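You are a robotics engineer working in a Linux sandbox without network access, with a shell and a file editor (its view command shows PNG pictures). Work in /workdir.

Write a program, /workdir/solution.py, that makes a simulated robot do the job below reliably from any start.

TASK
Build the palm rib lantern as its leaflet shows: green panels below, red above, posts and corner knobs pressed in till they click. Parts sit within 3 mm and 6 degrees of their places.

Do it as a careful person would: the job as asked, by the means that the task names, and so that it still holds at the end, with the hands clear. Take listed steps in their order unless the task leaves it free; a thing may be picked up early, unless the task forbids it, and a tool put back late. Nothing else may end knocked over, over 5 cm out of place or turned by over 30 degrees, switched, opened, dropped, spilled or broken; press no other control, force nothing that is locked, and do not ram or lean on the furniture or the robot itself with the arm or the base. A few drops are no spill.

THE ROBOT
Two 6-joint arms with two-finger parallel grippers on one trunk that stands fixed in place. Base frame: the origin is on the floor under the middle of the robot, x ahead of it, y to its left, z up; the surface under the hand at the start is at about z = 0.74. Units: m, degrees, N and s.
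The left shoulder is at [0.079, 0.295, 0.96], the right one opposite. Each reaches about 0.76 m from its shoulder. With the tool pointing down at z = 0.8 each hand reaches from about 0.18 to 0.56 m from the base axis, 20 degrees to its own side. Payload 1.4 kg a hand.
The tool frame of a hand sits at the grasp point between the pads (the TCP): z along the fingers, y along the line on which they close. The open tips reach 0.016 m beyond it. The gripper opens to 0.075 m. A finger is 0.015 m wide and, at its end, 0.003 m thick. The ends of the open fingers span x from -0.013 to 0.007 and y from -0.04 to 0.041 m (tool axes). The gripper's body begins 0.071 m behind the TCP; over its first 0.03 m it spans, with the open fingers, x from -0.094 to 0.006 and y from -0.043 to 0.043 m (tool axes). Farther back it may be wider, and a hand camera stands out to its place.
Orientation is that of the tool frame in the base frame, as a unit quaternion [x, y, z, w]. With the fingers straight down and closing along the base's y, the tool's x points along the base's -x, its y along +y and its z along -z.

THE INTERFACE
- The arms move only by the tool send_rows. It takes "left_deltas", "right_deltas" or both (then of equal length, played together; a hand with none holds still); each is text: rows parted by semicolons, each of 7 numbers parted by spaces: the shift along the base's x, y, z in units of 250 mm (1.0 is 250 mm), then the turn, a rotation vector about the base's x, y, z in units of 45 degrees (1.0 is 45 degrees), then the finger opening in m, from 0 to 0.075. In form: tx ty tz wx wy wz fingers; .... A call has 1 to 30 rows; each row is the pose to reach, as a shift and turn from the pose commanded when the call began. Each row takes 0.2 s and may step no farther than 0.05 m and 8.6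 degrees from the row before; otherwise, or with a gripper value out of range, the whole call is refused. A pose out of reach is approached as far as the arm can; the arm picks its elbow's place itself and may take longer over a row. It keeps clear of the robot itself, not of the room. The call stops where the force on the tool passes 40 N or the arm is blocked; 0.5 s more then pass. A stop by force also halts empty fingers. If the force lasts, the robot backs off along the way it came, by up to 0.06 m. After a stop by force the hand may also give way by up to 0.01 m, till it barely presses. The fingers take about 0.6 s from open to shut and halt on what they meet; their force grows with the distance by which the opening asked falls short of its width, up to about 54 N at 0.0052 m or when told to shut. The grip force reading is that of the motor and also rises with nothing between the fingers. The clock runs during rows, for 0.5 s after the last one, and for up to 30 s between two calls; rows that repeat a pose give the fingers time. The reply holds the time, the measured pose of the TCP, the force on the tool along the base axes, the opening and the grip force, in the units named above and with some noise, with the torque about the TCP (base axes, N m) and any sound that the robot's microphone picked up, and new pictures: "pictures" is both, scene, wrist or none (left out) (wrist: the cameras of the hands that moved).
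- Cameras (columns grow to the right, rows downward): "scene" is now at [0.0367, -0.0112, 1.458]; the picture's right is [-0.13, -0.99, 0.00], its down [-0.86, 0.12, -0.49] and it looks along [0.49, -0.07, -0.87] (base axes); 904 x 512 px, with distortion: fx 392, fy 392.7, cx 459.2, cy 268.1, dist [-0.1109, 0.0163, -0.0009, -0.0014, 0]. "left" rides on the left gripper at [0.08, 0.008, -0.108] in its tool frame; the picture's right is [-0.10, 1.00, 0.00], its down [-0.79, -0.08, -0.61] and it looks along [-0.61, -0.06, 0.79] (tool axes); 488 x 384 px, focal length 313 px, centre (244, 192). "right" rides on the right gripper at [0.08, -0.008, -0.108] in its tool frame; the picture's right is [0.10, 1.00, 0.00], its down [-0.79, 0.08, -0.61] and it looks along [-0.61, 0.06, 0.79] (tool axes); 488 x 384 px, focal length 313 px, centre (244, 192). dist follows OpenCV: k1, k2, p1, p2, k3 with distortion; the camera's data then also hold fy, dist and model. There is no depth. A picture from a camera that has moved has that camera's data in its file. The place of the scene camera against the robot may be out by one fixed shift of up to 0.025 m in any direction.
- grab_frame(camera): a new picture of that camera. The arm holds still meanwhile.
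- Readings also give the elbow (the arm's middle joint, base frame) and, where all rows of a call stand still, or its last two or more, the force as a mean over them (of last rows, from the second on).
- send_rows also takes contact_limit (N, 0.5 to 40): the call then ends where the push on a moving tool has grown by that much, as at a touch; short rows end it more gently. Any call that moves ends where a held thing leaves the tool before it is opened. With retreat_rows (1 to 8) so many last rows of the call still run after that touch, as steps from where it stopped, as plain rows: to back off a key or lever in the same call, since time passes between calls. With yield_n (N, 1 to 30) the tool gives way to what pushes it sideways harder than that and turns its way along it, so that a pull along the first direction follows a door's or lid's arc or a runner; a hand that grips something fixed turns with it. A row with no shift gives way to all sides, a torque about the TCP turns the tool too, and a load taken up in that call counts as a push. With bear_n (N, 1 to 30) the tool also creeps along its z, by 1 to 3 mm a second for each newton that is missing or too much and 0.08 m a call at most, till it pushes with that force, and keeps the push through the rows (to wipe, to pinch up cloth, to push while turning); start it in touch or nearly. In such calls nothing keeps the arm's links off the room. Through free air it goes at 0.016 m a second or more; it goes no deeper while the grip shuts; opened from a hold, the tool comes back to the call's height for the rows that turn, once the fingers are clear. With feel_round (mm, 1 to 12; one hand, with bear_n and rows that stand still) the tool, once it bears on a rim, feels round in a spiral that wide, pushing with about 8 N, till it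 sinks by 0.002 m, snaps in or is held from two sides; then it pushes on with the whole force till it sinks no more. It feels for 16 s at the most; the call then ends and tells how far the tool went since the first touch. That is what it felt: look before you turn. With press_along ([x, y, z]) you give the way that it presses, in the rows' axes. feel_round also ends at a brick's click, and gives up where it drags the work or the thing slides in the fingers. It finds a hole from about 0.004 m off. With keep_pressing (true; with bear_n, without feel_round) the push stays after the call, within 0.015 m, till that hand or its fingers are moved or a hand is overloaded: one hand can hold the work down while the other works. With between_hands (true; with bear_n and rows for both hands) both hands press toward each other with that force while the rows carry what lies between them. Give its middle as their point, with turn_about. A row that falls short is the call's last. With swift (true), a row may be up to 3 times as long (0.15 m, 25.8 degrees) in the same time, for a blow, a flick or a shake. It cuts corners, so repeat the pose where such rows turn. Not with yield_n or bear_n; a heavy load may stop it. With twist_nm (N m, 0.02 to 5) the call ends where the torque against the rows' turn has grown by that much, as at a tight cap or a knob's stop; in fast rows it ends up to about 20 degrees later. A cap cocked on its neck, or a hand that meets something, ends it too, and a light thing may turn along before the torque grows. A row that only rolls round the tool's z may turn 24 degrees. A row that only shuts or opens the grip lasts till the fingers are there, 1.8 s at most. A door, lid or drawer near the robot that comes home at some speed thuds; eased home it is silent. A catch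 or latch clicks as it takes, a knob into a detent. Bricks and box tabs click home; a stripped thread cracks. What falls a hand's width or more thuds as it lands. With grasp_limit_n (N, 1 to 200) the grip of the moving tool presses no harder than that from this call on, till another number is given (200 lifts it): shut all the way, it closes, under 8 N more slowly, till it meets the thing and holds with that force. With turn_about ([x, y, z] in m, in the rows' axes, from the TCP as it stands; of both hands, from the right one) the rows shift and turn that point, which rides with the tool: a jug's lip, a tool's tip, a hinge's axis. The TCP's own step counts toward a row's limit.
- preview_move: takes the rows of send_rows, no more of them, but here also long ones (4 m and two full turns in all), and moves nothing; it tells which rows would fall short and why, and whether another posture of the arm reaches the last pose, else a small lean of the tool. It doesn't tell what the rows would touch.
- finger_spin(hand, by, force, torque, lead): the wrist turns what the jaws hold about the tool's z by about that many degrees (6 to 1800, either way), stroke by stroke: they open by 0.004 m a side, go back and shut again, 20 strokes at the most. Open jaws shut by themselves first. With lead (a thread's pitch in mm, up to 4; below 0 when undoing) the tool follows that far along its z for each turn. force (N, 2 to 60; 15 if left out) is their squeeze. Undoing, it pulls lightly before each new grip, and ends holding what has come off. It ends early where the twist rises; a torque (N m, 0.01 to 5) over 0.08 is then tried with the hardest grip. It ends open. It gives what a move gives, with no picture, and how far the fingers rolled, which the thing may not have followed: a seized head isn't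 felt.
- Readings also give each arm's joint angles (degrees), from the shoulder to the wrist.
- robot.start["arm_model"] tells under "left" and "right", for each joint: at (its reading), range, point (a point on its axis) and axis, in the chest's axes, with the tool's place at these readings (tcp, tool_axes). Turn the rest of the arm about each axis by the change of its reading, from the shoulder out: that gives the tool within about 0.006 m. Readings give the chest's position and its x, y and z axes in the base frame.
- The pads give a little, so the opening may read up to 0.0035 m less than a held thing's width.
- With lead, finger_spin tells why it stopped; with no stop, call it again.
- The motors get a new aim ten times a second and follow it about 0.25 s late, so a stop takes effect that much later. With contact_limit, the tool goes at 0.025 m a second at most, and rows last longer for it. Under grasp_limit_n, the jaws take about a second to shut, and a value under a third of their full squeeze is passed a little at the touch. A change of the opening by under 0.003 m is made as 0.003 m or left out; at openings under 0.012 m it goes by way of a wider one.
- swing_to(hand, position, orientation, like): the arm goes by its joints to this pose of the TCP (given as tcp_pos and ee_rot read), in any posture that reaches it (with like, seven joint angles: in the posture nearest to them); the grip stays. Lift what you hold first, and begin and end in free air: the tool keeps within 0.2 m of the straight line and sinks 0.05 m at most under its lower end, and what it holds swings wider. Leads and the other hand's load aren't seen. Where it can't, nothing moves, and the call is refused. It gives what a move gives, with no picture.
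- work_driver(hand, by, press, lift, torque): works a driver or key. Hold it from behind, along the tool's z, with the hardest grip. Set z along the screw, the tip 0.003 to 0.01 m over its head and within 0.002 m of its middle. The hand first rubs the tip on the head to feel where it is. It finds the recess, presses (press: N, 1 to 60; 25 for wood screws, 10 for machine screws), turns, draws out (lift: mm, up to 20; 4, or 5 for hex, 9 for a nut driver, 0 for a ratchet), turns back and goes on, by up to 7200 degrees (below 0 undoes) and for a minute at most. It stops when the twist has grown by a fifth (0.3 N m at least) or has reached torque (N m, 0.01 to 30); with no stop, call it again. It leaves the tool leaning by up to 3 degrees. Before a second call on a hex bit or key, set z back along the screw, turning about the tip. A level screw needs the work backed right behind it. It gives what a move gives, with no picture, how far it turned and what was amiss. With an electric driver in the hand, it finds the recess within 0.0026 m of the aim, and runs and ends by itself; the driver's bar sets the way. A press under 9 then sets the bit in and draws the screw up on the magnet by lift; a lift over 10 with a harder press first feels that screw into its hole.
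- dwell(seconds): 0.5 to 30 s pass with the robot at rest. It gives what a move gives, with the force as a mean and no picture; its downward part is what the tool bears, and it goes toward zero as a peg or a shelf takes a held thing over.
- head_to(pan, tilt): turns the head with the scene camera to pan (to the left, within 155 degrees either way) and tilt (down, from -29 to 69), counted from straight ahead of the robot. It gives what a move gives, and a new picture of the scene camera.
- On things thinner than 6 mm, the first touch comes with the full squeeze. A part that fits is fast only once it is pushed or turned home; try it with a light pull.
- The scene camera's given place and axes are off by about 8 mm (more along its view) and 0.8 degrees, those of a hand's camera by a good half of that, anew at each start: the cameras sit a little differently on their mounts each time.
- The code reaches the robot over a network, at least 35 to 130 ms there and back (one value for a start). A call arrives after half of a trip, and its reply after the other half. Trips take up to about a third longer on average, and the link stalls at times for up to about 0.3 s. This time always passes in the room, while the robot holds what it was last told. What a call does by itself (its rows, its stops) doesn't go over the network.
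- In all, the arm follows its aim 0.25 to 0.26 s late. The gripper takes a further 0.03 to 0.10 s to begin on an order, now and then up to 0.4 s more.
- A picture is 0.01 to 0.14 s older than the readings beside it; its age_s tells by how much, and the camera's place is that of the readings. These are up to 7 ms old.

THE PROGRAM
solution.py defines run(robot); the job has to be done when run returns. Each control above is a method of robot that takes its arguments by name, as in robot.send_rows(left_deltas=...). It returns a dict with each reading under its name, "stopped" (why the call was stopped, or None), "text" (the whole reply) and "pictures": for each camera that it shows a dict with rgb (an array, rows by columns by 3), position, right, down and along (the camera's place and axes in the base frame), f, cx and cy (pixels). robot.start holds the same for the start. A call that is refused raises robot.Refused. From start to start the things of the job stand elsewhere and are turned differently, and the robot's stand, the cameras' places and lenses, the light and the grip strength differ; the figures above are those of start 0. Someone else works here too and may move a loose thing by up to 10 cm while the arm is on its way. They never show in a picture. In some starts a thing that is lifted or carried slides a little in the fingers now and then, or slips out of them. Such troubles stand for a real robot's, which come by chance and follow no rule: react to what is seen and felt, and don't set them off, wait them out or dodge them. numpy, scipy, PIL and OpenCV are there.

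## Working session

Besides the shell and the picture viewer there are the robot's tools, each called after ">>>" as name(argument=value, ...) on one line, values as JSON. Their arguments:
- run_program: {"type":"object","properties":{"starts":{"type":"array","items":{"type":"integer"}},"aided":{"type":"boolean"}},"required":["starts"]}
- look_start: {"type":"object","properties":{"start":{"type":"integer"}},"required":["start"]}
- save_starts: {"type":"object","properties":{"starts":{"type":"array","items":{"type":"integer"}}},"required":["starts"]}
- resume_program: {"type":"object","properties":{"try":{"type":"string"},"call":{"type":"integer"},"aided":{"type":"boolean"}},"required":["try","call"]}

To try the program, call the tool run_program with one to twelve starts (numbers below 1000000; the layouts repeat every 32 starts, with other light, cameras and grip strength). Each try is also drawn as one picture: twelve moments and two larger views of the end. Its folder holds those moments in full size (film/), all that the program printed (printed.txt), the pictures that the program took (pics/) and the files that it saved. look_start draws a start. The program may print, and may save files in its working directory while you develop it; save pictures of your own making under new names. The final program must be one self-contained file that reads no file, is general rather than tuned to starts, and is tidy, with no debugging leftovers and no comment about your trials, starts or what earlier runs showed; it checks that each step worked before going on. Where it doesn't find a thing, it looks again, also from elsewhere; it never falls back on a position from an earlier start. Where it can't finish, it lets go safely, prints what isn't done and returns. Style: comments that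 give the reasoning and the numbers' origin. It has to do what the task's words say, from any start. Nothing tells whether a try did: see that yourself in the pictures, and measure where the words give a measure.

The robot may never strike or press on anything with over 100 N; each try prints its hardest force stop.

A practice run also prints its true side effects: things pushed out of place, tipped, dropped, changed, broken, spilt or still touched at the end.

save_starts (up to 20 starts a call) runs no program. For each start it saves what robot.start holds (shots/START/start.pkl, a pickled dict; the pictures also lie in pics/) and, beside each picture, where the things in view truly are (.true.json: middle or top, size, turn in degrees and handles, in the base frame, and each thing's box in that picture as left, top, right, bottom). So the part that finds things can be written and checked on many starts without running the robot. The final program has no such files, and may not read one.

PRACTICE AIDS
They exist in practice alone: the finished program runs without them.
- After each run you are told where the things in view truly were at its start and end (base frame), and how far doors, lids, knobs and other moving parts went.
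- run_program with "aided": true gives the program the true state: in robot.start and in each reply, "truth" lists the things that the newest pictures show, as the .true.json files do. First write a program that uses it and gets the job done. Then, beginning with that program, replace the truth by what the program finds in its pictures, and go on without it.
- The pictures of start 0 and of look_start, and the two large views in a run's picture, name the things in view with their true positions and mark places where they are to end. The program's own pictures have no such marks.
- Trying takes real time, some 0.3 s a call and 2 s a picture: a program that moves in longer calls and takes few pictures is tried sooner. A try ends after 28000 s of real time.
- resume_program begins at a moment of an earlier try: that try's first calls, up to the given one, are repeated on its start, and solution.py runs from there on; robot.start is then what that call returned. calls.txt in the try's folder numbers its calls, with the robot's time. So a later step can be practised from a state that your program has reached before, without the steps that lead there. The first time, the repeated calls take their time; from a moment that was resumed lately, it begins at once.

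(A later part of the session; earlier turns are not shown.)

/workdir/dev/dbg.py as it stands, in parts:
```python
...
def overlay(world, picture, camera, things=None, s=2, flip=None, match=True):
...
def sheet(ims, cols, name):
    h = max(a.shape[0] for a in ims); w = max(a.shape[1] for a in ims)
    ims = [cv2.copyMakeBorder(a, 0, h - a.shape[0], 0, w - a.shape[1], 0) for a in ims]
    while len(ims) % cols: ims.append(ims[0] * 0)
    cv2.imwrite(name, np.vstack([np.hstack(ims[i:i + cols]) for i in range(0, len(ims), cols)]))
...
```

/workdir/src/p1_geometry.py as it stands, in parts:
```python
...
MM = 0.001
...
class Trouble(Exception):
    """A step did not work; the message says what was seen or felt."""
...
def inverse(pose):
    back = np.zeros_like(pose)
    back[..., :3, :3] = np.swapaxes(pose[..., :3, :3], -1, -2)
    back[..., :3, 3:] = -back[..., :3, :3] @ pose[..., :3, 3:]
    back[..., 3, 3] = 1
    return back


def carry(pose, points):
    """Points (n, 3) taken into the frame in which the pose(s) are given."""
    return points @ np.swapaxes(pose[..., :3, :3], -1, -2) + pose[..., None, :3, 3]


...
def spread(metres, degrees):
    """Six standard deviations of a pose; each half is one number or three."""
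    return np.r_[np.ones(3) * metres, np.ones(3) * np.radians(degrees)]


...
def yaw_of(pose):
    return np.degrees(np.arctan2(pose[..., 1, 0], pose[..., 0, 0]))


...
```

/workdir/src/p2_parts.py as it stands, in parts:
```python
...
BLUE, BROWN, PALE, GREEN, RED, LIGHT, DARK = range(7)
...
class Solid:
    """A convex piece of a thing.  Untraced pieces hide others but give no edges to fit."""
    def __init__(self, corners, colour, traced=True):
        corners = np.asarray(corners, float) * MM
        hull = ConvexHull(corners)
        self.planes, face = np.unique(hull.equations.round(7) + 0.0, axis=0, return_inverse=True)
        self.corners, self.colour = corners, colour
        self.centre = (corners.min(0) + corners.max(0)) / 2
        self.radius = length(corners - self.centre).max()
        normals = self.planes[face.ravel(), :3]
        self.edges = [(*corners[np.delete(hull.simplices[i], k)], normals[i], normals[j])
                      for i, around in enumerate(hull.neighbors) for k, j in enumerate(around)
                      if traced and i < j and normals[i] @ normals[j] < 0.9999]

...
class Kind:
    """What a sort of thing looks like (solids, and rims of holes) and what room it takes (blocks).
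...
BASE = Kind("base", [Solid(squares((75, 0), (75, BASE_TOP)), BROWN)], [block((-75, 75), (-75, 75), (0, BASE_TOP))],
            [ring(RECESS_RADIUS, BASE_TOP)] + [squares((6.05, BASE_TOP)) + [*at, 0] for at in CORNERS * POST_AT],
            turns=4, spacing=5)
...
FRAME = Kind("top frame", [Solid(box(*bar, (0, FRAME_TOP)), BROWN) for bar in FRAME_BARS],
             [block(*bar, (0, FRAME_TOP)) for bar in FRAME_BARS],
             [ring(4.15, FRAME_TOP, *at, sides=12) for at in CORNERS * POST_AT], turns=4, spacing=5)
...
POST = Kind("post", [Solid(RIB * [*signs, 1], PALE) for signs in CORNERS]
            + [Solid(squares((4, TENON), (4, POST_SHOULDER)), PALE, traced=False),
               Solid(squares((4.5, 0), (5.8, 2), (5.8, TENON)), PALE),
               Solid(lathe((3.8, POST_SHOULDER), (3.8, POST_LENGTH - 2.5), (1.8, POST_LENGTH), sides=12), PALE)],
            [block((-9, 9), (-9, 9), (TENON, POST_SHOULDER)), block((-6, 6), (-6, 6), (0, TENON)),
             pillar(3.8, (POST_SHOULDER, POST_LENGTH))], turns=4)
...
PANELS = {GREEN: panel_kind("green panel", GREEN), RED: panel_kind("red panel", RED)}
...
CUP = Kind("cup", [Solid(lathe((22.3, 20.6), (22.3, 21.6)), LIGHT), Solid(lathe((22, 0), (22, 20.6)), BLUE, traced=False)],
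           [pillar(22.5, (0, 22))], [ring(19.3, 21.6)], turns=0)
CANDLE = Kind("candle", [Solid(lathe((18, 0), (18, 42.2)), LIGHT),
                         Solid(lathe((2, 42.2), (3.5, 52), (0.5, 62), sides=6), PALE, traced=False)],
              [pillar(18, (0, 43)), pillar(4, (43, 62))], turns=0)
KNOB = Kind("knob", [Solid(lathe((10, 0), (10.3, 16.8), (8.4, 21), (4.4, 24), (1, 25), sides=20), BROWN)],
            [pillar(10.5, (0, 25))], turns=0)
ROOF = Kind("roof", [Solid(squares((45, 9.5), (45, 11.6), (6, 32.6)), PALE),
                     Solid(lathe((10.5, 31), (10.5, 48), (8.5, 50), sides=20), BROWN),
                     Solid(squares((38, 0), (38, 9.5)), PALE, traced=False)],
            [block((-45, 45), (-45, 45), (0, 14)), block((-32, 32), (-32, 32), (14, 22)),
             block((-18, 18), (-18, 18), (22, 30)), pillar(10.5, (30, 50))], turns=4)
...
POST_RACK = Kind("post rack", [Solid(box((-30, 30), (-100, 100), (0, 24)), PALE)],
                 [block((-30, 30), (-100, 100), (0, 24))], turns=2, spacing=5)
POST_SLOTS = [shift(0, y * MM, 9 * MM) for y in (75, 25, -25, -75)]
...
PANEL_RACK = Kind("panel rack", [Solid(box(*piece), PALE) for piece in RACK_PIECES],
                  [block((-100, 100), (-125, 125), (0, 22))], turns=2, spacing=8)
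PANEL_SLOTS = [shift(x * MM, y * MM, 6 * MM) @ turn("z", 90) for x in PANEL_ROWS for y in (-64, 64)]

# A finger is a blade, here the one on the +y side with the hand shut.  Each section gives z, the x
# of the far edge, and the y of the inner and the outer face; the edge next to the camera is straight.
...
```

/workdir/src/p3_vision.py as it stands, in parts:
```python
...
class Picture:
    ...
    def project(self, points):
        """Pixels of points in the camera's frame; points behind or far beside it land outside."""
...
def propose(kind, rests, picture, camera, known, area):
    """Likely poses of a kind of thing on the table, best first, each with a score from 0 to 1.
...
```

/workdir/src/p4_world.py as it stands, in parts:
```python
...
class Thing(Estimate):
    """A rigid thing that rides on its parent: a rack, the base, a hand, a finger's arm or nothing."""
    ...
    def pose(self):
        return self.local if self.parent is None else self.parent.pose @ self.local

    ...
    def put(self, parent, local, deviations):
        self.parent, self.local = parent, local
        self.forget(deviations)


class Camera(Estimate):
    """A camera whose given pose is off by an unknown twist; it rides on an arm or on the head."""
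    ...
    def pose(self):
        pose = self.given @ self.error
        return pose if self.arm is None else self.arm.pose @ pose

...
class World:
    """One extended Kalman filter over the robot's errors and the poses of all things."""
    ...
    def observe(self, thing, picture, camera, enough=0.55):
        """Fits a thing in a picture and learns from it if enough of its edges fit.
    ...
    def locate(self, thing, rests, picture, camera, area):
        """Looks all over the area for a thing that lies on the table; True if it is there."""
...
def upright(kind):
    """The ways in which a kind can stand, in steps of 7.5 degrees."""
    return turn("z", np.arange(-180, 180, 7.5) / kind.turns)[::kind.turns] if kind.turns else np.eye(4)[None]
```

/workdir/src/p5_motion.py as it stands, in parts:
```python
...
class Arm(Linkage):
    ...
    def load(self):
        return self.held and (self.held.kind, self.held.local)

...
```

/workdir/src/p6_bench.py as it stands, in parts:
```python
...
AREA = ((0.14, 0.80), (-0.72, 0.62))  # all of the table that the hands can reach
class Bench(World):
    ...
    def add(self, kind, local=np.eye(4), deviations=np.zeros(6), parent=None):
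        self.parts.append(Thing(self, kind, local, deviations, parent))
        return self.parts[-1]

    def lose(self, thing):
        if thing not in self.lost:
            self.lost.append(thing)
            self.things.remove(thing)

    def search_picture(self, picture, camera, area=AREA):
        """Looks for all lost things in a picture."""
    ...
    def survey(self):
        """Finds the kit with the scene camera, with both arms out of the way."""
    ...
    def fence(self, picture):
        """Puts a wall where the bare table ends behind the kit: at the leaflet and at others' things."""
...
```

```bash
cd /workdir; cat src/p5_motion.py src/p6_bench.py; cat dev/harness.py dev/x1.py dev/mk.sh dev/load.py
```

```text
# -------------------------------------------------------------------------------------- motion

FAR = 0.06  # gaps wider than this are not measured
# The robot's own deck, as the hands' cameras show it.
DECK = np.array([block((-300, 152), (-450, 450), (800, 892))])


def block_gaps(blocks, pose, points):
    """Distance from each point to the nearest of the blocks; negative inside."""
    gaps = np.full(len(points), np.inf)
    corners = carry(pose, np.array(box(*zip((blocks[:, :3] - blocks[:, 3:6]).min(0), (blocks[:, :3] + blocks[:, 3:6]).max(0)))))
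    near = np.flatnonzero(((points > corners.min(0) - FAR) & (points < corners.max(0) + FAR)).all(1))
    local = carry(inverse(pose), points[near])
    for row in blocks:
        beyond = np.abs(local - row[:3]) - row[3:6] + [row[6], row[6], 0]
        across = length(np.maximum(beyond[:, :2], 0)) + np.minimum(beyond[:, :2].max(1), 0) - row[6]
        both = np.c_[across, beyond[:, 2]]
        gaps[near] = np.minimum(gaps[near], length(np.maximum(both, 0)) + np.minimum(both.max(1), 0))
    return gaps


def between(start, end, shares):
    """Poses on the straight way from one pose to another."""
    poses = shift(*(start[:3, 3] + np.outer(shares, end[:3, 3] - start[:3, 3])).T)
    whole = Rotation.from_matrix(end[:3, :3] @ start[:3, :3].T).as_rotvec()
    poses[:, :3, :3] = Rotation.from_rotvec(np.outer(shares, whole)).as_matrix() @ start[:3, :3]
    return poses


def step_sizes(poses):
    """Metres and degrees from each pose to the next."""
    steps = twist_of(inverse(poses[:-1]) @ poses[1:])
    return length(steps[:, :3]), np.degrees(length(steps[:, 3:]))


class Arm(Linkage):
    """Moves one arm by true poses: it plans round the things and undoes the readings' errors."""

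    # Swung out to the side, clear of the scene camera's view and of the other arm.
    PARKED = np.array([-60.0, -10, 100, 80, 90, 0])
    # Shoulder, elbow and wrist with the hand drawn up high over all things.
    RAISED = np.array([-8.0, 75, 75])

    def __init__(self, bench, side):
        super().__init__(bench, side)
        self.bench, self.held, self.other = bench, None, None
        self.take_readings(bench.robot.start)
        self.command, self.grip, self.astray = self.read_pose, self.opening, False
        self.lead = np.zeros(6)  # how far the joints' command has been found to need to run ahead

    # ---- room

    def gaps(self, joints, opening=None, skip=(), load=None):
        """The least gap to anything, for each row of true joint angles.

        load is a kind and its pose in the tool frame, to be carried along.
        """
        joints = np.atleast_2d(joints)
        hand = hand_balls(self.sign, self.opening if opening is None else opening)
        if load:
            hand = np.vstack([hand, np.c_[carry(load[1], load[0].cloud), np.zeros(len(load[0].cloud))]])
        links = link_balls(self.sign, joints)
        points = np.concatenate([carry(self.pose_at(joints), hand[:, :3]), carry(self.stand, links[:, :10, :3])], 1)
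        flat = points.reshape(-1, 3)
        gaps = np.minimum(flat[:, 2] - TABLE, block_gaps(DECK, self.stand, flat) - 0.008)
        low = np.flatnonzero(flat[:, 2] < TABLE + 0.36)
        for thing in self.world.things:
            if len(thing.kind.blocks) and thing not in skip and not isinstance(thing.parent, Arm):
                gaps[low] = np.minimum(gaps[low], block_gaps(thing.kind.blocks, thing.pose, flat[low]))
        gaps = (gaps.reshape(len(joints), -1) - np.r_[hand[:, 3], links[0, :10, 3]]).min(1)
        others = link_balls(self.other.sign, self.other.joints)
        apart = length(links[:, :, None, :3] - others[:, :3]) - links[:, :, None, 3] - others[:, 3]
        return np.minimum(np.minimum(gaps, apart.min((1, 2)) - 0.02), FAR)

    def load(self):
        return self.held and (self.held.kind, self.held.local)

    def route(self, goal, margin):
        """Corners of a way in joint space to the goal that keeps the margin, except near its ends."""
        start = self.joints
        ends = self.gaps([start, goal], load=self.load())
        places = self.pose_at(np.array([start, goal]))[:, :3, 3]

        def clear(a, b):
            path = a + np.outer(np.linspace(0, 1, 2 + int(np.abs(b - a).max() / 1.5)), b - a)
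            away = length(self.pose_at(path)[:, None, :3, 3] - places)
            needed = np.minimum((ends - 1.5 * MM + 0.15 * away).min(1), margin)
            return all((self.gaps(path[k::3], load=self.load()) >= needed[k::3]).all() for k in range(min(3, len(path))))

        def raised(joints, share):
            return np.r_[joints[0], joints[1:4] + share * (self.RAISED - joints[1:4]), joints[4:]]

        def lifted(joints, height):
            return self.joints_at(shift(z=height) @ self.pose_at(joints))

        def exits(joints):
            """Places to leave this end by, the nearer ones first."""
            tries = [option for k in (1, 2, 3, 4) for option in (lifted(joints, 0.04 * k), raised(joints, k / 4))]
            tries += list(np.array(tries)[[1, 3, 5] * 12] + self.world.rng.normal(0, [15, 10, 15, 20, 15, 25], (36, 6)))
            for option in tries:
                if joint_room(option) > 1 and clear(joints, option):
                    yield option

        if clear(start, goal):
            return [goal]
        outs, ins = [start], [goal]
        for out, into in itertools.zip_longest(exits(start), exits(goal)):
            pairs = []
            if out is not None:
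                outs.append(out)
                pairs += [(out, b) for b in ins]
            if into is not None:
                ins.append(into)
                pairs += [(a, into) for a in outs]
            for a, b in sorted(pairs, key=lambda pair: length(pair[0] - pair[1]))[:5]:
                if clear(a, b):
                    return [a] * (a is not start) + [b] * (b is not goal) + [goal]
        raise Trouble(f"no clear way for the {self.side} arm")

    # ---- moves

    def send(self, poses, grip=None, **options):
        """Plays commanded poses as rows.  Returns the last reply."""
        self.grip = self.grip if grip is None else float(np.clip(grip, 0, 0.075))
        for first in range(0, len(poses), 30):
            part = np.array(poses[first:first + 30])
            turns = Rotation.from_matrix(part[:, :3, :3] @ self.command[:3, :3].T).as_rotvec(degrees=True)
            rows = np.c_[(part[:, :3, 3] - self.command[:3, 3]) / 0.25, turns / 45, np.full(len(part), self.grip)]
            text = "; ".join(" ".join(f"{value:.6f}" for value in row) for row in rows)
            reply = self.bench.call("send_rows", **{self.side + "_deltas": text}, **options)
            self.command = part[-1]
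            cut_short = reply["stopped"] or any("reach" in key for key in reply)
            if cut_short or "bear_n" in options:
                # Where the robot has left its command is not told; it lies near the reading.
                self.command, self.astray, self.lead = self.read_pose, True, np.zeros(6)
            if cut_short:
                break
        return reply

    def regain(self):
        """Ties the command to a known pose again, which only swing_to takes.  Needs free air."""
        if self.astray:
            self.bench.call("swing_to", hand=self.side, position=self.command[:3, 3].tolist(),
                            orientation=Rotation.from_matrix(self.command[:3, :3]).as_quat().tolist())
            self.astray = False

    def command_for(self, joints):
        if joint_room(joints) < -5:
            raise Trouble(f"out of the {self.side} arm's reach")
        return tool_pose(self.sign, self.reading_for(joints) + self.lead)

    def travel(self, goal, margin=0.02):
        """Goes to these true joint angles through free air."""
        self.regain()
        self.lead = np.zeros(6)
        start, poses = joints_for(self.sign, self.command), []
        for corner in self.route(goal, margin):
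            corner = self.reading_for(corner)
            for count in itertools.count(2):
                # Easing in and out, and a pause at each corner, keep the lagging arm on its way.
                share = np.linspace(0, 1, count)
                leg = tool_pose(self.sign, start + np.outer(0.4 * share + 0.6 * share ** 2 * (3 - 2 * share), corner - start))
                metres, degrees = step_sizes(leg)
                if metres.max() < 0.046 and degrees.max() < 8.2:
                    break
            start, poses = corner, poses + list(leg[1:]) + [leg[-1]]
        reply = self.send(poses)
        if self.astray:
            raise Trouble(f"the {self.side} arm was stopped on its way: {reply['stopped']}")

    def glide(self, pose, step=0.015, **options):
        """Goes straight to a true pose, by so many metres a row."""
        end = self.command_for(self.joints_at(pose))
        metres, degrees = step_sizes(np.array([self.command, end]))
        count = int(max(metres[0] / step, degrees[0] / 4)) + 1
        return self.send(between(self.command, end, np.r_[1:count + 1, count] / count), **options)

    def set_grip(self, opening, **options):
        return self.send([self.command] * 2, grip=opening, **options)

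    def miss(self, pose, point=np.zeros(3)):
        """How far a point of the tool is from where it would be at this pose."""
        return (carry(self.pose, point[None]) - carry(pose, point[None]))[0]

    def settle(self, pose, point=np.zeros(3), within=0.6 * MM, tries=4):
        """Brings the tool to a true pose close by.

        Friction holds each joint up to a degree short of its command.  A dying shake of the command
        frees them and leaves about 0.15 degrees; what then remains is added to the command.
        """
        shake = np.outer(np.r_[np.linspace(1.2, 0.25, 14) * np.resize([1, -1], 14), 0], [1, 1, -1, 1, 1, 1])
        for attempt in range(tries):
            if length(self.miss(pose, point)) < within and step_sizes(np.array([self.pose, pose]))[1][0] < 0.5:
                return
            goal = self.joints_at(pose)
            if attempt:
                self.lead = self.lead + 0.5 * (goal - self.joints)
            if step_sizes(np.array([self.command, self.command_for(goal)]))[0][0] > 0.015:
                self.glide(pose)
            self.send(tool_pose(self.sign, self.reading_for(goal) + self.lead + shake))
            # The shake leaves the backlash somewhere in the middle.
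            self.slack = np.zeros(6)
            self.fade([0.3, 0.9, 0.9, 0.9, 0.9, 0.9], np.maximum(self.DRIFT, 0.7 * self.BACKLASH))
            self.correct(np.zeros(30))

    def park(self):
        if np.abs(self.joints - self.PARKED).max() > 8:
            self.travel(self.PARKED)


# ------------------------------------------------------------------------- looking at the bench

AREA = ((0.14, 0.80), (-0.72, 0.62))  # all of the table that the hands can reach


class Bench(World):
    """The robot at its table: it finds the kit, calibrates the arms and keeps track of all parts."""

    def __init__(self, robot):
        super().__init__()
        self.robot = robot
        self.arms = [Arm(self, side) for side in SIDES]
        self.arms[0].other, self.arms[1].other = self.arms[::-1]
        # The scene camera's stated errors, with the lean of the robot's stand on top.
        self.head = Camera(self, spread([15 * MM, 15 * MM, 20 * MM], 1.1))
        self.parts = []  # all that lies on the table or stands in a rack, and the racks
        self.lost = []  # those that are not where they were thought to be

    def call(self, name, **arguments):
        reply = getattr(self.robot, name)(**arguments)
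        for arm in self.arms:
            if arm.side + "_tcp_pos" in reply:
                arm.take_readings(reply)
        return reply

    def take_picture(self, camera):
        name = "scene" if camera is self.head else camera.arm.side
        picture = Picture(self.call("grab_frame", camera=name)["pictures"][name])
        camera.given = picture.given if camera is self.head else inverse(camera.arm.read_pose) @ picture.given
        return picture

    def look(self, camera, *wanted):
        """Takes a picture and fits the things to it, the large and steady ones first.

        Returns how well each of the wanted things fits (None where it is hidden).
        """
        self.picture = self.take_picture(camera)
        steady = [thing for thing in self.parts if thing.kind in (BASE, FRAME, POST_RACK, PANEL_RACK)]
        shares = {}
        for thing in [thing for thing in wanted if thing.kind in FINGERS.values()] + steady + list(wanted):
            if thing not in shares and thing in self.things:
                shares[thing] = self.observe(thing, self.picture, camera)
        return [shares.get(thing) for thing in wanted]

    def of_kind(self, *kinds):
        return [thing for thing in self.parts if thing.kind in kinds]

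    def add(self, kind, local=np.eye(4), deviations=np.zeros(6), parent=None):
        self.parts.append(Thing(self, kind, local, deviations, parent))
        return self.parts[-1]

    def lose(self, thing):
        if thing not in self.lost:
            self.lost.append(thing)
            self.things.remove(thing)

    def search_picture(self, picture, camera, area=AREA):
        """Looks for all lost things in a picture."""
        for thing in list(self.lost):
            self.things.append(thing)
            if self.locate(thing, upright(thing.kind), picture, camera, area):
                self.lost.remove(thing)
            else:
                self.things.remove(thing)

    def survey(self):
        """Finds the kit with the scene camera, with both arms out of the way."""
        for arm in self.arms:
            arm.park()
        self.call("head_to", pan=0, tilt=62)
        picture = self.take_picture(self.head)
        # The frame comes before the base, whose outline it shares, and small things come last.
        for kind in [PANEL_RACK, FRAME, BASE, POST_RACK, ROOF, CANDLE, CUP] + [KNOB] * 4:
            thing = self.add(kind)
            self.lose(thing)
            self.search_picture(picture, self.head)
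            if kind is POST_RACK and thing not in self.lost:
                for slot in POST_SLOTS:
                    self.add(POST, slot, spread(0.3 * MM, 0.3), thing)
            if kind is PANEL_RACK and thing not in self.lost:
                for slot in PANEL_SLOTS:
                    self.add(self.weave(thing.pose @ slot, picture), slot, spread([1 * MM, 0.6 * MM, 0.1 * MM], [1.2, 0.1, 0.3]), thing)
        self.fence(picture)

    def weave(self, pose, picture):
        """The kind of the panel at this pose, by the colour of its weave."""
        points = carry(inverse(self.head.pose) @ pose, np.array(box(range(-36, 37, 4), [0], range(26, 44, 3))) * MM)
        green, red = (share.mean() for share in picture.shares_at(points, GREEN, RED))
        if max(green, red) < 0.15:
            raise Trouble("a slot of the panel rack shows no weave")
        return PANELS[GREEN if green > red else RED]

    def fence(self, picture):
        """Puts a wall where the bare table ends behind the kit: at the leaflet and at others' things."""
        xs, ys = np.arange(0.38, 0.90, 0.005), np.arange(-0.6, 0.6, 0.02)
        points = carry(inverse(self.head.pose), np.array(box(xs, ys, [TABLE])))
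        layers = np.stack([picture.shares[BLUE], 1.0 - picture.covered(self.things, self.head.pose)])
        blue, shown = (share.reshape(len(xs), -1) for share in picture.shares_at(points, 0, 1, layers=layers))
        ends = np.full(len(ys), np.inf)
        for i in range(len(xs) - 14, 3, -1):
            begins = (blue[i - 4:i].mean(0) > 0.5) & ((shown * (1 - blue))[i:i + 14].mean(0) > 0.85)
            ends[begins] = xs[i]
        # The posts hide stretches of the leaflet's foot, so each end counts for 6 cm to either side.
        ends = np.array([ends[max(j - 3, 0):j + 4].min() for j in range(len(ys))])
        blocks = [block((x / MM, x / MM + 100), (y / MM - 10, y / MM + 10), (0, 280)) for x, y in zip(ends, ys) if x < 0.8]
        if blocks:
            wall = Kind("wall", [Solid(box((0, 1), (0, 1), (-9, -8)), LIGHT, traced=False)], blocks)
            Thing(self, wall, shift(z=TABLE), np.zeros(6))

    def views(self, arm, target, distances, count=400):
        """Random true joint angles from which the arm's camera sees the target clear of the fingers."""
        def draw(low, high):
            return self.rng.uniform(low, high, count)

        heading = np.degrees(np.arctan2(target[1] - arm.sign * SHOULDER[1], target[0] - SHOULDER[0]))
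        axes = pointing(heading + draw(-65, 65), draw(-15, 45)) @ turn("x", draw(-15, 15))
        mount = arm.camera.given @ arm.camera.error
        # The fingers fill the picture's lower half, so the target is put 14 degrees above its middle.
        aims = carry(mount, np.outer(draw(*distances), unit(np.array([0, -0.25, 1]))))
        joints = arm.joints_at(shift(*target) @ axes @ shift(*-aims.T))
        return joints[joint_room(joints) > 8]

    def calibrate(self, arm):
        """Shows the arm's camera the large parts from postures as unlike as can be."""
        arm.other.park()
        targets = [thing for thing in self.of_kind(BASE, FRAME, POST_RACK, PANEL_RACK) if thing not in self.lost
                   and (thing.kind is BASE or arm.sign * thing.pose[1, 3] > 0)]
        targets.sort(key=lambda thing: thing.kind is not BASE)
        visited, seen = [], 0
        for target in (targets * 8)[:8]:
            # At first the hand may be 4 cm from where it is thought to be.
            margin = 0.055 if seen < 2 else 0.03
            views = self.views(arm, target.pose[:3, 3] + 0.02 * Z, (0.2, 0.3))
            novelty = np.min([length(views - joints) for joints in visited], 0) if visited else -length(views[:, 4:] - [90, 0])
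            views = views[np.argsort(-novelty)[:60]]
            views = views[arm.gaps(views) >= margin] if len(views) else views
            if not len(views):
                continue
            arm.travel(views[0], margin)
            visited.append(views[0])
            # The fingers, seen a few times, tie the camera to the tool.
            seen += (self.look(arm.camera, target, *arm.fingers * (seen < 3))[0] or 0) > 0.55
        if seen < 4:
            raise Trouble(f"the {arm.side} hand's camera does not find the kit")


# ---- dev harness: call log, checkpoints, overlays
import pickle, os, time, sys
_G = globals()
def _names():
    d = {k: v for k, v in _G.items() if isinstance(v, (type, Kind))}
    d.update({f'PANELS{k}': v for k, v in PANELS.items()}); d.update({f'FINGERS{k}': v for k, v in FINGERS.items()})
    return d
class _P(pickle.Pickler):
    def persistent_id(s, o):
        if isinstance(o, (type, Kind)): return s.ids.get(id(o))
        if isinstance(o, Spy): return 'robot'
        if isinstance(o, Picture): return 'none'
class _U(pickle.Unpickler):
    def persistent_load(s, k): return s.robot if k == 'robot' else None if k == 'none' else _names()[k]
class Spy:
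    def __init__(s, robot, n=0): s.r = robot; s.start = robot.start; s.Refused = robot.Refused; s.n = n; s.truth = {}; s.t0 = time.time(); s.t = 0
    def __getattr__(s, name):
        def f(**kw):
            o = getattr(s.r, name)(**kw); s.n += 1; s.t = o.get('t', s.t); s.last = o
            if 'truth' in o and o.get('pictures'): s.truth = o['truth']
            extra = {k: v for k, v in o.items() if not k.startswith(('left_', 'right_', 'chest', 'head', 'left j', 'right j')) and k not in ('t', 'text', 'pictures', 'truth') and v}
            if extra: print('   #%d %s %s' % (s.n, name, extra))
            return o
        return f
def save(bench, tag):
    with open(f'ck_{bench.robot.n:04d}_{tag}.pkl', 'wb') as f:
        p = _P(f); p.ids = {id(v): k for k, v in _names().items()}; p.dump(bench)
def load(path, robot):
    with open(path, 'rb') as f:
        u = _U(f); u.robot = Spy(robot, int(os.path.basename(path).split('_')[1])); return u.load()
_look = Bench.look
VERBOSE = True
def _spy_look(self, camera, *wanted):
    before = {t: inverse(camera.pose) @ t.pose for t in self.things}
    r = _look(self, camera, *wanted); n = self.robot.n
    cv2.imwrite(f'ov_{n:04d}.jpg', overlay(self, self.picture, camera, s=2 if camera.arm else 1), [1, 85])
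    if VERBOSE: print('  look #%d' % n, camera.arm.side if camera.arm else 'scene', *['| %s %s %s' % (t.kind.name, s if s is None else round(float(s), 2), np.array2string(mmdeg(twist_of(inverse(before[t]) @ inverse(camera.pose) @ t.pose)), precision=1) if s else '') for t, s in zip(wanted, r) if t in before])
    return r
Bench.look = _spy_look
def where(t): return '%s %s yaw %.1f tilt %.1f' % (t.kind.name, (t.pose[:3, 3] * 1e3).round(1), yaw_of(t.pose), tilt_of(t.pose))
def forces(arm): o = arm.bench.robot.last; return 'F %s op %.1f gf %s' % (o.get(arm.side + '_mean force', o[arm.side + '_wrist_force']), arm.opening * 1e3, o[arm.side + '_finger_force'])
def run(robot):
    b = Bench(Spy(robot)); t0 = time.time()
    b.survey(); print('survey', time.time() - t0, [t.kind.name for t in b.lost])
    for a in b.arms[::-1]:
        b.calibrate(a); print(a.errors[:18], mmdeg(twist_of(inverse(a.shoulder) @ a.leaning)), mmdeg(twist_of(a.camera.error)))
    b.arms[0].park(); b.look(b.head, *b.parts[9:12])
    for t in b.parts:
        if t.parent is None: print(where(t))
    print([t.kind.name[0] for t in b.parts[1:9]], time.time() - t0, b.robot.t)
    save(b, 'cal')
#!/bin/bash
# mk.sh [dev tail files]: without arguments builds the final program
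cd /workdir; cat src/p*.py > solution.py
if [ $# -gt 0 ]; then cat dev/dbg.py dev/harness.py "$@" >> solution.py; fi
python3 -m py_compile solution.py
import glob,pickle,time,sys
for _f in sorted(glob.glob('/workdir/src/p*.py'))+['/workdir/dev/dbg.py']:
    exec(compile(open(_f).read(),_f,'exec'))
```

```bash
cd /workdir; ls runs/011_start0 runs/011_start0/pics; cat runs/011_start0/printed.txt; cat runs/011_start0/calls.txt | head -20; cat dev/dbg.py; cat /tmp/s1.py; cat dev/mont.py
```

```text
runs/011_start0:
calls.txt
film
film.png
pics
printed.txt
solution.py

runs/011_start0/pics:
000_left.json
000_left.png
000_right.json
000_right.png
000_scene.json
000_scene.png
004_scene.json
004_scene.png
005_scene.json
005_scene.png
Traceback (most recent call last):
  File "solution.py", line 1325, in run
    b.survey(); print('survey', time.time() - t0, [t.kind.name for t in b.lost])
    ~~~~~~~~^^
  File "solution.py", line 1193, in survey
    self.add(self.weave(thing.pose @ slot, picture), slot, spread([1 * MM, 0.6 * MM, 0.1 * MM], [1.2, 0.1, 0.3]), thing)
             ~~~~~~~~~~^^^^^^^^^^^^^^^^^^^^^^^^^^^^
  File "solution.py", line 1201, in weave
    raise Trouble("a slot of the panel rack shows no weave")
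<run_path>.Trouble: a slot of the panel rack shows no weave
1 2.8 s send_rows
2 6.6 s send_rows
3 7.8 s head_to
4 7.8 s grab_frame


# ---- dev only
np.set_printoptions(precision=2, suppress=True, linewidth=200)
def overlay(world, picture, camera, things=None, s=2, flip=None, match=True):
    im = cv2.resize(picture.rgb.astype(np.uint8)[..., ::-1], None, fx=s, fy=s, interpolation=cv2.INTER_CUBIC)
    for th in things or world.things:
        o = Outline(th, world.things, picture, camera.pose)
        if not len(o.points): continue
        seen = inverse(camera.pose) @ th.pose
        off, found = o.match(picture, seen, 2)
        uv = picture.project(carry(seen, o.points))
        for p, b, f, d in zip(uv, o.bold, found, off):
            good = f and abs(d) < 1.2
            col = ((0, 255, 0) if good else (0, 0, 255)) if b else ((255, 255, 0) if good else (255, 0, 255))
            cv2.circle(im, tuple((((p + .5) * s - .5) * 16).astype(int)), 10 if s < 3 else 22, col, -1, cv2.LINE_AA, 4)
    if flip is None: flip = camera.arm is not None
    return im[::-1, ::-1].copy() if flip else im
def sheet(ims, cols, name):
    h = max(a.shape[0] for a in ims); w = max(a.shape[1] for a in ims)
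    ims = [cv2.copyMakeBorder(a, 0, h - a.shape[0], 0, w - a.shape[1], 0) for a in ims]
    while len(ims) % cols: ims.append(ims[0] * 0)
    cv2.imwrite(name, np.vstack([np.hstack(ims[i:i + cols]) for i in range(0, len(ims), cols)]))
def mmdeg(t): return np.r_[t[:3] * 1e3, np.degrees(t[3:])]
exec(open('/workdir/dev/load.py').read())
import json
ims=[]
for d in sorted(glob.glob('/workdir/runs/00[89]_*'),key=lambda d:int(d.split('start')[1])):
    n=int(d.split('start')[1]); o=pickle.load(open(d+'/log.pkl','rb'))[-1][4]; t0=time.time()
    W=World(); cam=Camera(W,spread([15*MM,15*MM,20*MM],1)); p=Picture(o['pictures']['scene']); cam.given=p.given
    out=[]; area=((.12,.8),(-.7,.6))
    for kind,name in [(PANEL_RACK,''),(BASE,'lantern base'),(FRAME,'top frame'),(POST_RACK,''),(ROOF,'lantern roof'),(CANDLE,'battery candle'),(CUP,'candle cup')]+[(KNOB,'')]*4:
        th=Thing(W,kind,np.eye(4),np.zeros(6))
        if kind is POST_RACK: ch=[Thing(W,POST,s,spread(.3*MM,.3),th) for s in POST_SLOTS]
        if kind is PANEL_RACK: ch=[Thing(W,PANELS[GREEN],s,spread(.3*MM,.3),th) for s in PANEL_SLOTS]
        pr=propose(kind,upright(kind),p,cam.pose,[t for t in W.things if th not in (t,t.parent)],area) if 'p' in sys.argv else []
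        if W.locate(th,upright(kind),p,cam,area):
            tr=[t for t in o['truth'] if t['name']==name]; sh=W.observe(th,p,cam,2)
            out.append('%s %s %.2f%s'%(kind.name[:7],'%d,%d'%tuple((th.pose[:2,3]-(tr[0]['centre'][:2] if tr else 0))*1e3),sh,'(%s)'%','.join('%.2f'%a for a,b in pr[:2])))
        else: out.append(kind.name+' MISSING'+'(%s)'%','.join('%.2f'%a for a,b in pr[:2])); W.discard(th)
    print(n,'%.0fs'%(time.time()-t0),' | '.join(out),flush=True)
    ims.append(overlay(W,p,cam,s=1)[60:430,130:780])
sheet(ims,3,'/tmp/a.png')
import sys,cv2,numpy as np,glob,os
# usage: mont.py out cols scale files...
out,cols,sc=sys.argv[1],int(sys.argv[2]),float(sys.argv[3])
ims=[]
for f in sys.argv[4:]:
    a=cv2.imread(f)
    if 'scene' not in f and a.shape[0]==384: a=a[::-1,::-1].copy()
    a=cv2.resize(a,(int(488*sc),int(384*sc)) if a.shape[0]==384 else None,fx=sc,fy=sc,interpolation=cv2.INTER_CUBIC if sc>=1 else cv2.INTER_AREA)
    cv2.putText(a,os.path.basename(f)[:-4],(4,14),0,0.5,(0,255,255),1); ims.append(a)
h=max(a.shape[0] for a in ims); w=max(a.shape[1] for a in ims)
ims=[cv2.copyMakeBorder(a,0,h-a.shape[0],0,w-a.shape[1],0) for a in ims]
while len(ims)%cols: ims.append(ims[0]*0)
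cv2.imwrite(out,np.vstack([np.hstack(ims[i:i+cols]) for i in range(0,len(ims),cols)]))
```

View /workdir/runs/011_start0/pics/005_scene.png

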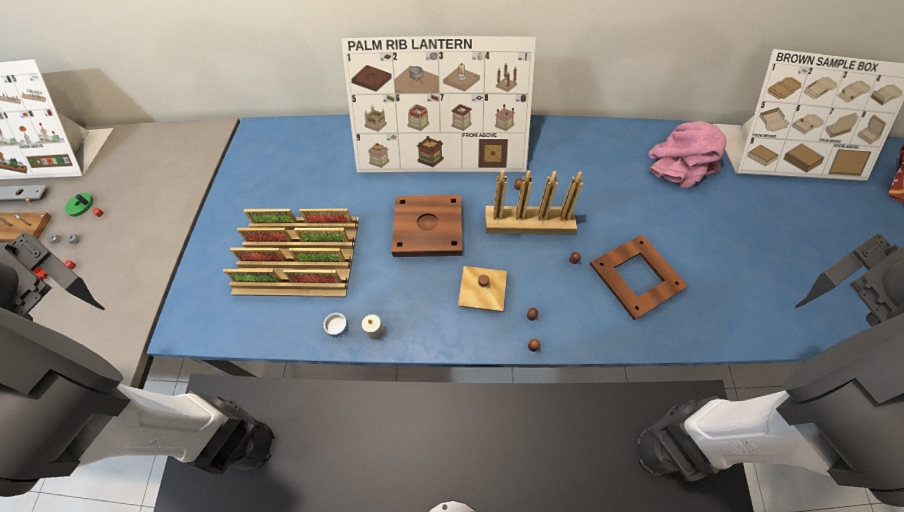

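```bash
cd /workdir; cat runs/011_start0/pics/005_scene.json; cat >> dev/dbg.py <<'EOF'
def picdata(path):
    import json
    d = json.load(open(path[:-4] + '.json')); d['rgb'] = cv2.imread(path)[..., ::-1].copy(); return d
EOF
cat > /tmp/s2.py <<'EOF'
exec(open('/workdir/dev/load.py').read())
W=World(); cam=Camera(W,spread([15*MM,15*MM,20*MM],1.1)); p=Picture(picdata('/workdir/runs/011_start0/pics/005_scene.png')); cam.given=p.given
th=Thing(W,PANEL_RACK,np.eye(4),np.zeros(6))
area=((0.14, 0.80), (-0.72, 0.62))
for s,q in propose(PANEL_RACK,upright(PANEL_RACK),p,cam.pose,[],area)[:4]: print(s,q[:3,3],yaw_of(q))
print(W.locate(th,upright(PANEL_RACK),p,cam,area), th.pose[:3,3], yaw_of(th.pose))
ch=[Thing(W,PANELS[GREEN],s,spread(.3*MM,.3),th) for s in PANEL_SLOTS]
cv2.imwrite('/tmp/a.png',overlay(W,p,cam,s=4)[4*180:4*320,4*200:4*400])
EOF
python3 /tmp/s2.py
```

```text
{"position": [0.035, 0.0, 1.456], "right": [0.0002, -1.0, 0.0], "down": [-0.8827, -0.0002, -0.4699], "along": [0.4699, 0.0001, -0.8827], "f": 392.0, "cx": 459.2, "cy": 268.1, "fy": 392.7, "dist": [-0.1109, 0.0163, -0.0009, -0.0014, 0], "model": "radial", "age_s": 0.041}0.5986528390763092 [0.47 0.35 0.74] 0.0
0.3745989229571582 [0.48 0.33 0.74] -90.0
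0.34953927651867067 [ 0.63 -0.16  0.74] -90.0
0.34305127580254735 [ 0.6  -0.18  0.74] 0.0
True [0.47 0.34 0.74] -1.3368210842433228
```

View /tmp/a.png

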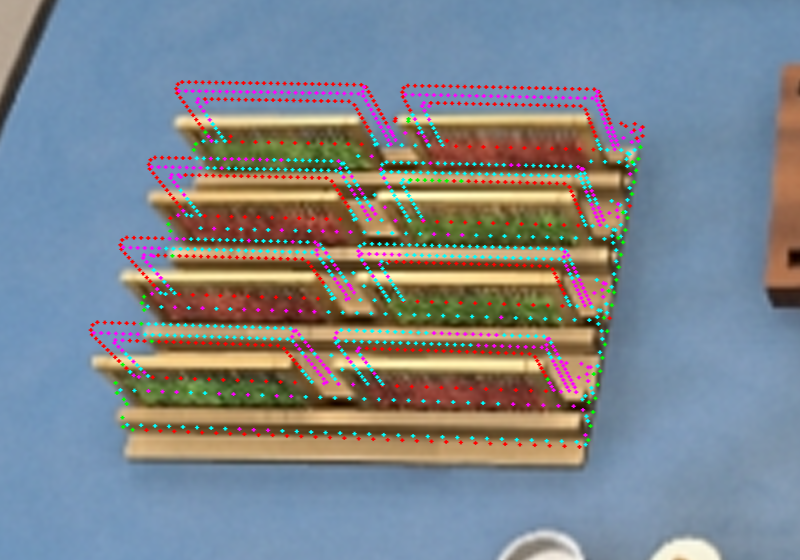

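```bash
cd /workdir; python3 - <<'EOF'
import re
s=open('src/p2_parts.py').read()
s=s.replace('''        self.corners, self.colour = corners, colour
''','''        self.corners, self.colour, self.traced = corners, colour, traced
''')
s=s.replace('''# A finger is a blade''','''
def filled(rack, kind, slots):
    """A rack and its contents as one thing: that is the outline by which it can be found."""
    pieces = [Solid(carry(slot, solid.corners) / MM, solid.colour, solid.traced) for slot in slots for solid in kind.solids]
    return Kind(rack.name, rack.solids + pieces, rack.blocks, turns=rack.turns, spacing=8)


# A finger is a blade''')
open('src/p2_parts.py','w').write(s)
s=open('src/p6_bench.py').read()
old=s[s.index("        # The frame comes before the base"):s.index("        self.fence(picture)")]
new='''        rack = self.find_rack(PANEL_RACK, PANELS[GREEN], PANEL_SLOTS, picture)
        for slot in PANEL_SLOTS:
            self.add(self.weave(rack.pose @ slot, picture), slot, spread([1 * MM, 0.6 * MM, 0.1 * MM], [1.2, 0.1, 0.3]), rack)
        rack = self.find_rack(POST_RACK, POST, POST_SLOTS, picture)
        for slot in POST_SLOTS:
            self.add(POST, slot, spread(0.3 * MM, 0.3), rack)
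        # The frame comes before the base, whose outline it shares, and small things come last.
        for kind in [FRAME, BASE, ROOF, CANDLE, CUP] + [KNOB] * 4:
            self.lose(self.add(kind))
            self.search_picture(picture, self.head, self.parts[-1:])
'''
s=s.replace(old,new)
s=s.replace('''    def search_picture(self, picture, camera, area=AREA):
        """Looks for all lost things in a picture."""
        for thing in list(self.lost):
''','''    def search_picture(self, picture, camera, things, area=AREA):
        """Looks for lost things in a picture."""
        for thing in list(things):
''')
s=s.replace('''    def weave(self''','''    def find_rack(self, kind, contents, slots, picture):
        rack = self.add(filled(kind, contents, slots))
        if not self.locate(rack, upright(kind), picture, self.head, AREA):
            raise Trouble(f"the {kind.name} is not to be seen")
        rack.kind = kind
        return rack

    def weave(self''')
open('src/p6_bench.py','w').write(s)
EOF
cat > /tmp/s3.py <<'EOF'
exec(open('/workdir/dev/load.py').read())
ims=[]
class B(Bench):
    def __init__(s,data):
        World.__init__(s); s.arms=[]; s.head=Camera(s, spread([15 * MM, 15 * MM, 20 * MM], 1.1)); s.parts=[]; s.lost=[]; s.data=data
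    def call(s,name,**k): return {'pictures':{'scene':s.data}}
for d in sorted(glob.glob('/workdir/runs/00[89]_*'),key=lambda d:int(d.split('start')[1]))[int(sys.argv[1])::2]:
    n=int(d.split('start')[1]); o=pickle.load(open(d+'/log.pkl','rb'))[-1][4]; t0=time.time()
    b=B(o['pictures']['scene'])
    try: b.survey()
    except Trouble as e: print(n,e); continue
    out=[]
    for th in b.parts:
        if th.parent is None and th not in b.lost:
            name={BASE:'lantern base',FRAME:'top frame',ROOF:'lantern roof',CANDLE:'battery candle',CUP:'candle cup'}.get(th.kind)
            tr=[t for t in o['truth'] if t['name']==name]
            out.append('%s %s'%(th.kind.name[:7],'%d,%d'%tuple((th.pose[:2,3]-(tr[0]['centre'][:2] if tr else 0))*1e3)))
    print(n,'%.0fs'%(time.time()-t0),' | '.join(out),''.join(t.kind.name[0] for t in b.parts[1:9]),[t.kind.name for t in b.lost], 'wall %.3f'%min([1]+[(t.kind.blocks[:,0]-t.kind.blocks[:,3]).min() for t in b.things if t.kind.name=='wall']),flush=True)
EOF
export OMP_NUM_THREADS=1 OPENBLAS_NUM_THREADS=1; python3 /tmp/s3.py 0 & python3 /tmp/s3.py 1; wait
```

```text
1 14s panel r 440,297 | post ra 524,-220 | top fra -28,-10 | base -22,-9 | roof -24,-8 | candle -21,-9 | cup -23,-9 | knob 578,-71 | knob 413,-144 | knob 304,19 | knob 608,-211 rggrgrrg [] wall 0.645
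0 the panel rack is not to be seen
2 the panel rack is not to be seen
4 the panel rack is not to be seen
6 the panel rack is not to be seen
8 the panel rack is not to be seen
10 the panel rack is not to be seen
14 the panel rack is not to be seen
28 the panel rack is not to be seen
3 the panel rack is not to be seen
5 the panel rack is not to be seen
7 the panel rack is not to be seen
9 the panel rack is not to be seen
11 the panel rack is not to be seen
16 the panel rack is not to be seen
29 15s panel r 328,353 | post ra 419,-163 | top fra -29,-4 | base -31,-3 | roof -30,-5 | candle -32,-3 | cup -31,-2 | knob 243,-180 | knob 206,135 | knob 230,180 | knob 496,-91 rggrgrrg [] wall 0.530
```

```bash
cd /workdir; cat > /tmp/s2.py <<'EOF'
exec(open('/workdir/dev/load.py').read())
ims=[]
K=filled(PANEL_RACK, PANELS[GREEN], PANEL_SLOTS)
for n in (0,2,3,5):
    o=pickle.load(open(glob.glob('/workdir/runs/00[89]_start%d/log.pkl'%n)[0],'rb'))[-1][4]
    W=World(); cam=Camera(W,spread([15*MM,15*MM,20*MM],1.1)); p=Picture(o['pictures']['scene']); cam.given=p.given
    th=Thing(W,K,np.eye(4),np.zeros(6))
    pr=propose(K,upright(K),p,cam.pose,[],AREA)[:3]
    for s,q in pr: print(s,q[:3,3],yaw_of(q))
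    th.put(None,pr[0][1],spread([.004,.004,.001],[.1,.1,3]))
    print(W.observe(th,p,cam,0.1))
    c=p.project(carry(inverse(cam.pose),th.pose[None,:3,3]))[0].astype(int)
    ims.append(overlay(W,p,cam,s=3)[3*(c[1]-80):3*(c[1]+60),3*(c[0]-100):3*(c[0]+90)])
sheet(ims,2,'/tmp/a.png')
EOF
python3 /tmp/s2.py
```

```text
0.26067265172918586 [ 0.44 -0.15  0.74] 82.5
0.24647236733048342 [ 0.43 -0.13  0.74] 75.0
0.23219358149272232 [ 0.52 -0.16  0.74] 75.0
0.18398246595392534
0.2375678691953379 [ 0.7  -0.18  0.74] -90.0
0.22754220187610563 [ 0.63 -0.22  0.74] -67.5
0.2226732174897845 [ 0.53 -0.13  0.74] 67.5
0.21827262751516563
0.28318830536555156 [ 0.68 -0.09  0.74] -90.0
0.22626306455533038 [0.5  0.41 0.74] 0.0
0.2175630401367225 [0.53 0.43 0.74] -14.999999999999998
0.30841758041510153
0.2903460232976635 [ 0.6  -0.26  0.74] -90.0
0.2362751174153807 [0.42 0.26 0.74] 0.0
0.210584349491011 [ 0.46 -0.23  0.74] 59.99999999999999
0.21795882949424644
```

View /tmp/a.png

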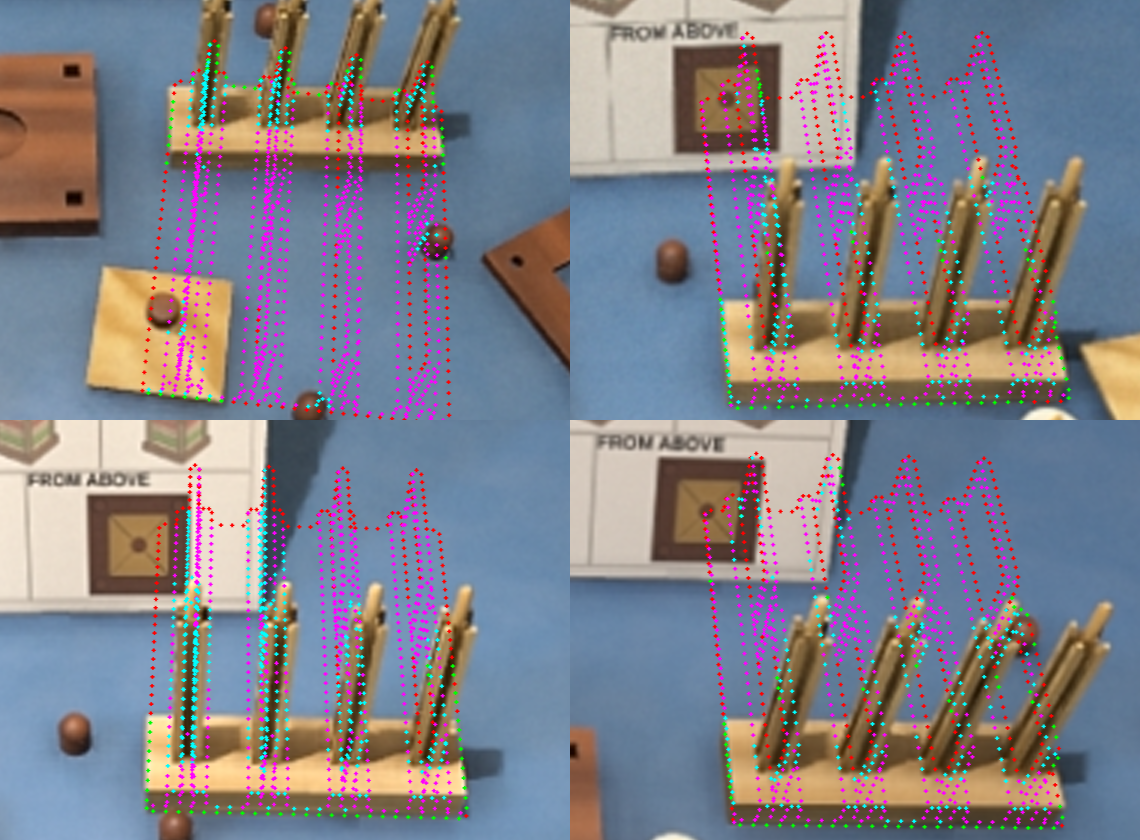

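```bash
cd /workdir; sed -i 's/chosen = np.flatnonzero(outline.bold \& (outline.colours == kind.colour))/chosen = np.flatnonzero(outline.bold \& (outline.colours == kind.colour) \& (outline.behind == BLUE))/' src/p3_vision.py; python3 /tmp/s2.py;  export OMP_NUM_THREADS=1 OPENBLAS_NUM_THREADS=1; python3 /tmp/s3.py 0 & python3 /tmp/s3.py 1; wait
```

```text
0.5857969339159612 [0.45 0.34 0.74] 0.0
0.4181348181405209 [0.48 0.33 0.74] -90.0
0.33666088092547763 [ 0.44 -0.15  0.74] 82.5
0.8354148090670007
0.5183403004579659 [0.5  0.35 0.74] 0.0
0.30514772200279455 [ 0.52 -0.16  0.74] -90.0
0.28398404268056254 [ 0.7  -0.16  0.74] -90.0
0.8191262343801161
0.79691093965458 [0.5  0.41 0.74] 0.0
0.35855913928510286 [0.53 0.39 0.74] -90.0
0.3418751763501112 [ 0.66 -0.08  0.74] -7.499999999999999
0.8522000442203417
0.8330369124529611 [0.42 0.26 0.74] 0.0
0.39821626984488473 [0.45 0.23 0.74] -90.0
0.32889620736666886 [ 0.57 -0.29  0.74] 0.0
0.8151846290799267
0 13s panel r 466,366 | post ra 551,-151 | top fra 0,9 | base 3,9 | roof 2,10 | candle 4,12 | cup 5,12 | knob 454,-240 | knob 261,-135 | knob 325,-137 | knob 659,-131 rggrgrrg [] wall 0.655
1 14s panel r 440,297 | post ra 524,-220 | top fra -28,-11 | base -22,-9 | roof -24,-8 | candle -21,-9 | cup -23,-10 | knob 578,-71 | knob 414,-144 | knob 304,19 | knob 611,-211 rggrgrrg [] wall 0.645
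2 15s panel r 506,358 | post ra 601,-156 | top fra 2,0 | base 0,3 | roof 3,2 | candle 3,1 | cup -2,2 | knob 514,-108 | knob 674,-26 | knob 420,-72 rggrgrrg ['knob'] wall 0.710
3 15s panel r 513,414 | post ra 601,-102 | top fra 0,8 | base 1,7 | roof 1,7 | candle 2,9 | cup 2,8 | knob 627,44 | knob 550,-20 | knob 357,71 | knob 335,118 rggrgrrg [] wall 0.705
4 15s panel r 495,420 | post ra 580,-97 | top fra -20,12 | base -17,13 | roof -17,14 | candle -15,16 | cup -15,17 | knob 406,-60 | knob 290,-23 | knob 462,49 rggrgrrg ['knob'] wall 0.680
5 16s panel r 422,260 | post ra 505,-257 | top fra 3,3 | base 7,2 | roof 8,4 | candle 7,3 | cup 12,8 | knob 543,-454 | knob 614,-363 | knob 617,-8 | knob 195,-243 rggrgrrg [] wall 0.645
6 20s panel r 457,208 | post ra 540,-308 | top fra -10,3 | base -5,2 | roof -7,3 | candle -6,5 | cup -6,4 | knob 494,-460 | knob 558,-194 | knob 439,56 rggrgrrg ['knob'] wall 0.625
7 19s panel r 404,203 | post ra 489,-313 | top fra -11,-2 | base -7,-2 | roof -9,-2 | candle -8,-2 | cup -7,0 | knob 504,-453 | knob 521,95 | knob 542,-62 rggrgrrg ['knob'] wall 0.630
9 13s panel r 454,301 | post ra 546,-214 | top fra -2,-4 | base -4,-3 | roof -3,-5 | candle -4,-4 | cup -5,-3 | knob 351,119 | knob 469,-78 | knob 426,-113 rggrgrrg ['knob'] wall 0.630
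8 17s panel r 511,322 | post ra 598,-194 | top fra -2,14 | base 0,16 | roof -1,15 | candle 0,15 | cup 1,16 | knob 567,-372 | knob 542,-53 | knob 654,7 | knob 316,92 rggrgrrg [] wall 0.705
11 14s panel r 449,304 | post ra 533,-213 | top fra -17,-2 | base -14,-2 | roof -14,-1 | candle -12,0 | cup -15,-2 | knob 469,-166 | knob 569,166 | knob 437,145 rggrgrrg ['knob'] wall 0.640
10 16s panel r 421,395 | post ra 506,-122 | top fra 5,-11 | base 9,-11 | roof 8,-11 | candle 9,-8 | cup 10,-8 | knob 292,-119 | knob 681,-14 | knob 348,158 rggrgrrg ['knob'] wall 0.610
16 13s panel r 507,374 | post ra 593,-143 | top fra -6,17 | base -4,17 | roof -4,19 | candle -5,18 | cup -4,17 | knob 761,-254 | knob 655,160 | knob 327,114 | knob 377,109 rggrgrrg [] wall 0.700
14 14s panel r 366,319 | post ra 449,-198 | top fra -2,12 | base 2,12 | roof 0,13 | candle 6,17 | cup 3,14 | knob 287,-199 | knob 583,-351 | knob 449,-32 | knob 374,-37 rggrgrrg [] wall 0.510
29 14s panel r 327,352 | post ra 419,-163 | top fra -29,-4 | base -31,-3 | roof -30,-5 | candle -32,-3 | cup -31,-2 | knob 243,-180 | knob 206,135 | knob 230,180 | knob 496,-91 rggrgrrg [] wall 0.530
28 13s panel r 521,406 | post ra 617,-108 | top fra 19,0 | base 14,1 | roof 15,-1 | candle 11,0 | cup 13,0 | knob 518,44 | knob 578,31 | knob 540,-16 | knob 353,-136 rggrgrrg [] wall 0.710
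```

```bash
cd /workdir; dev/mk.sh dev/x1.py
```

```text
(no output)
```

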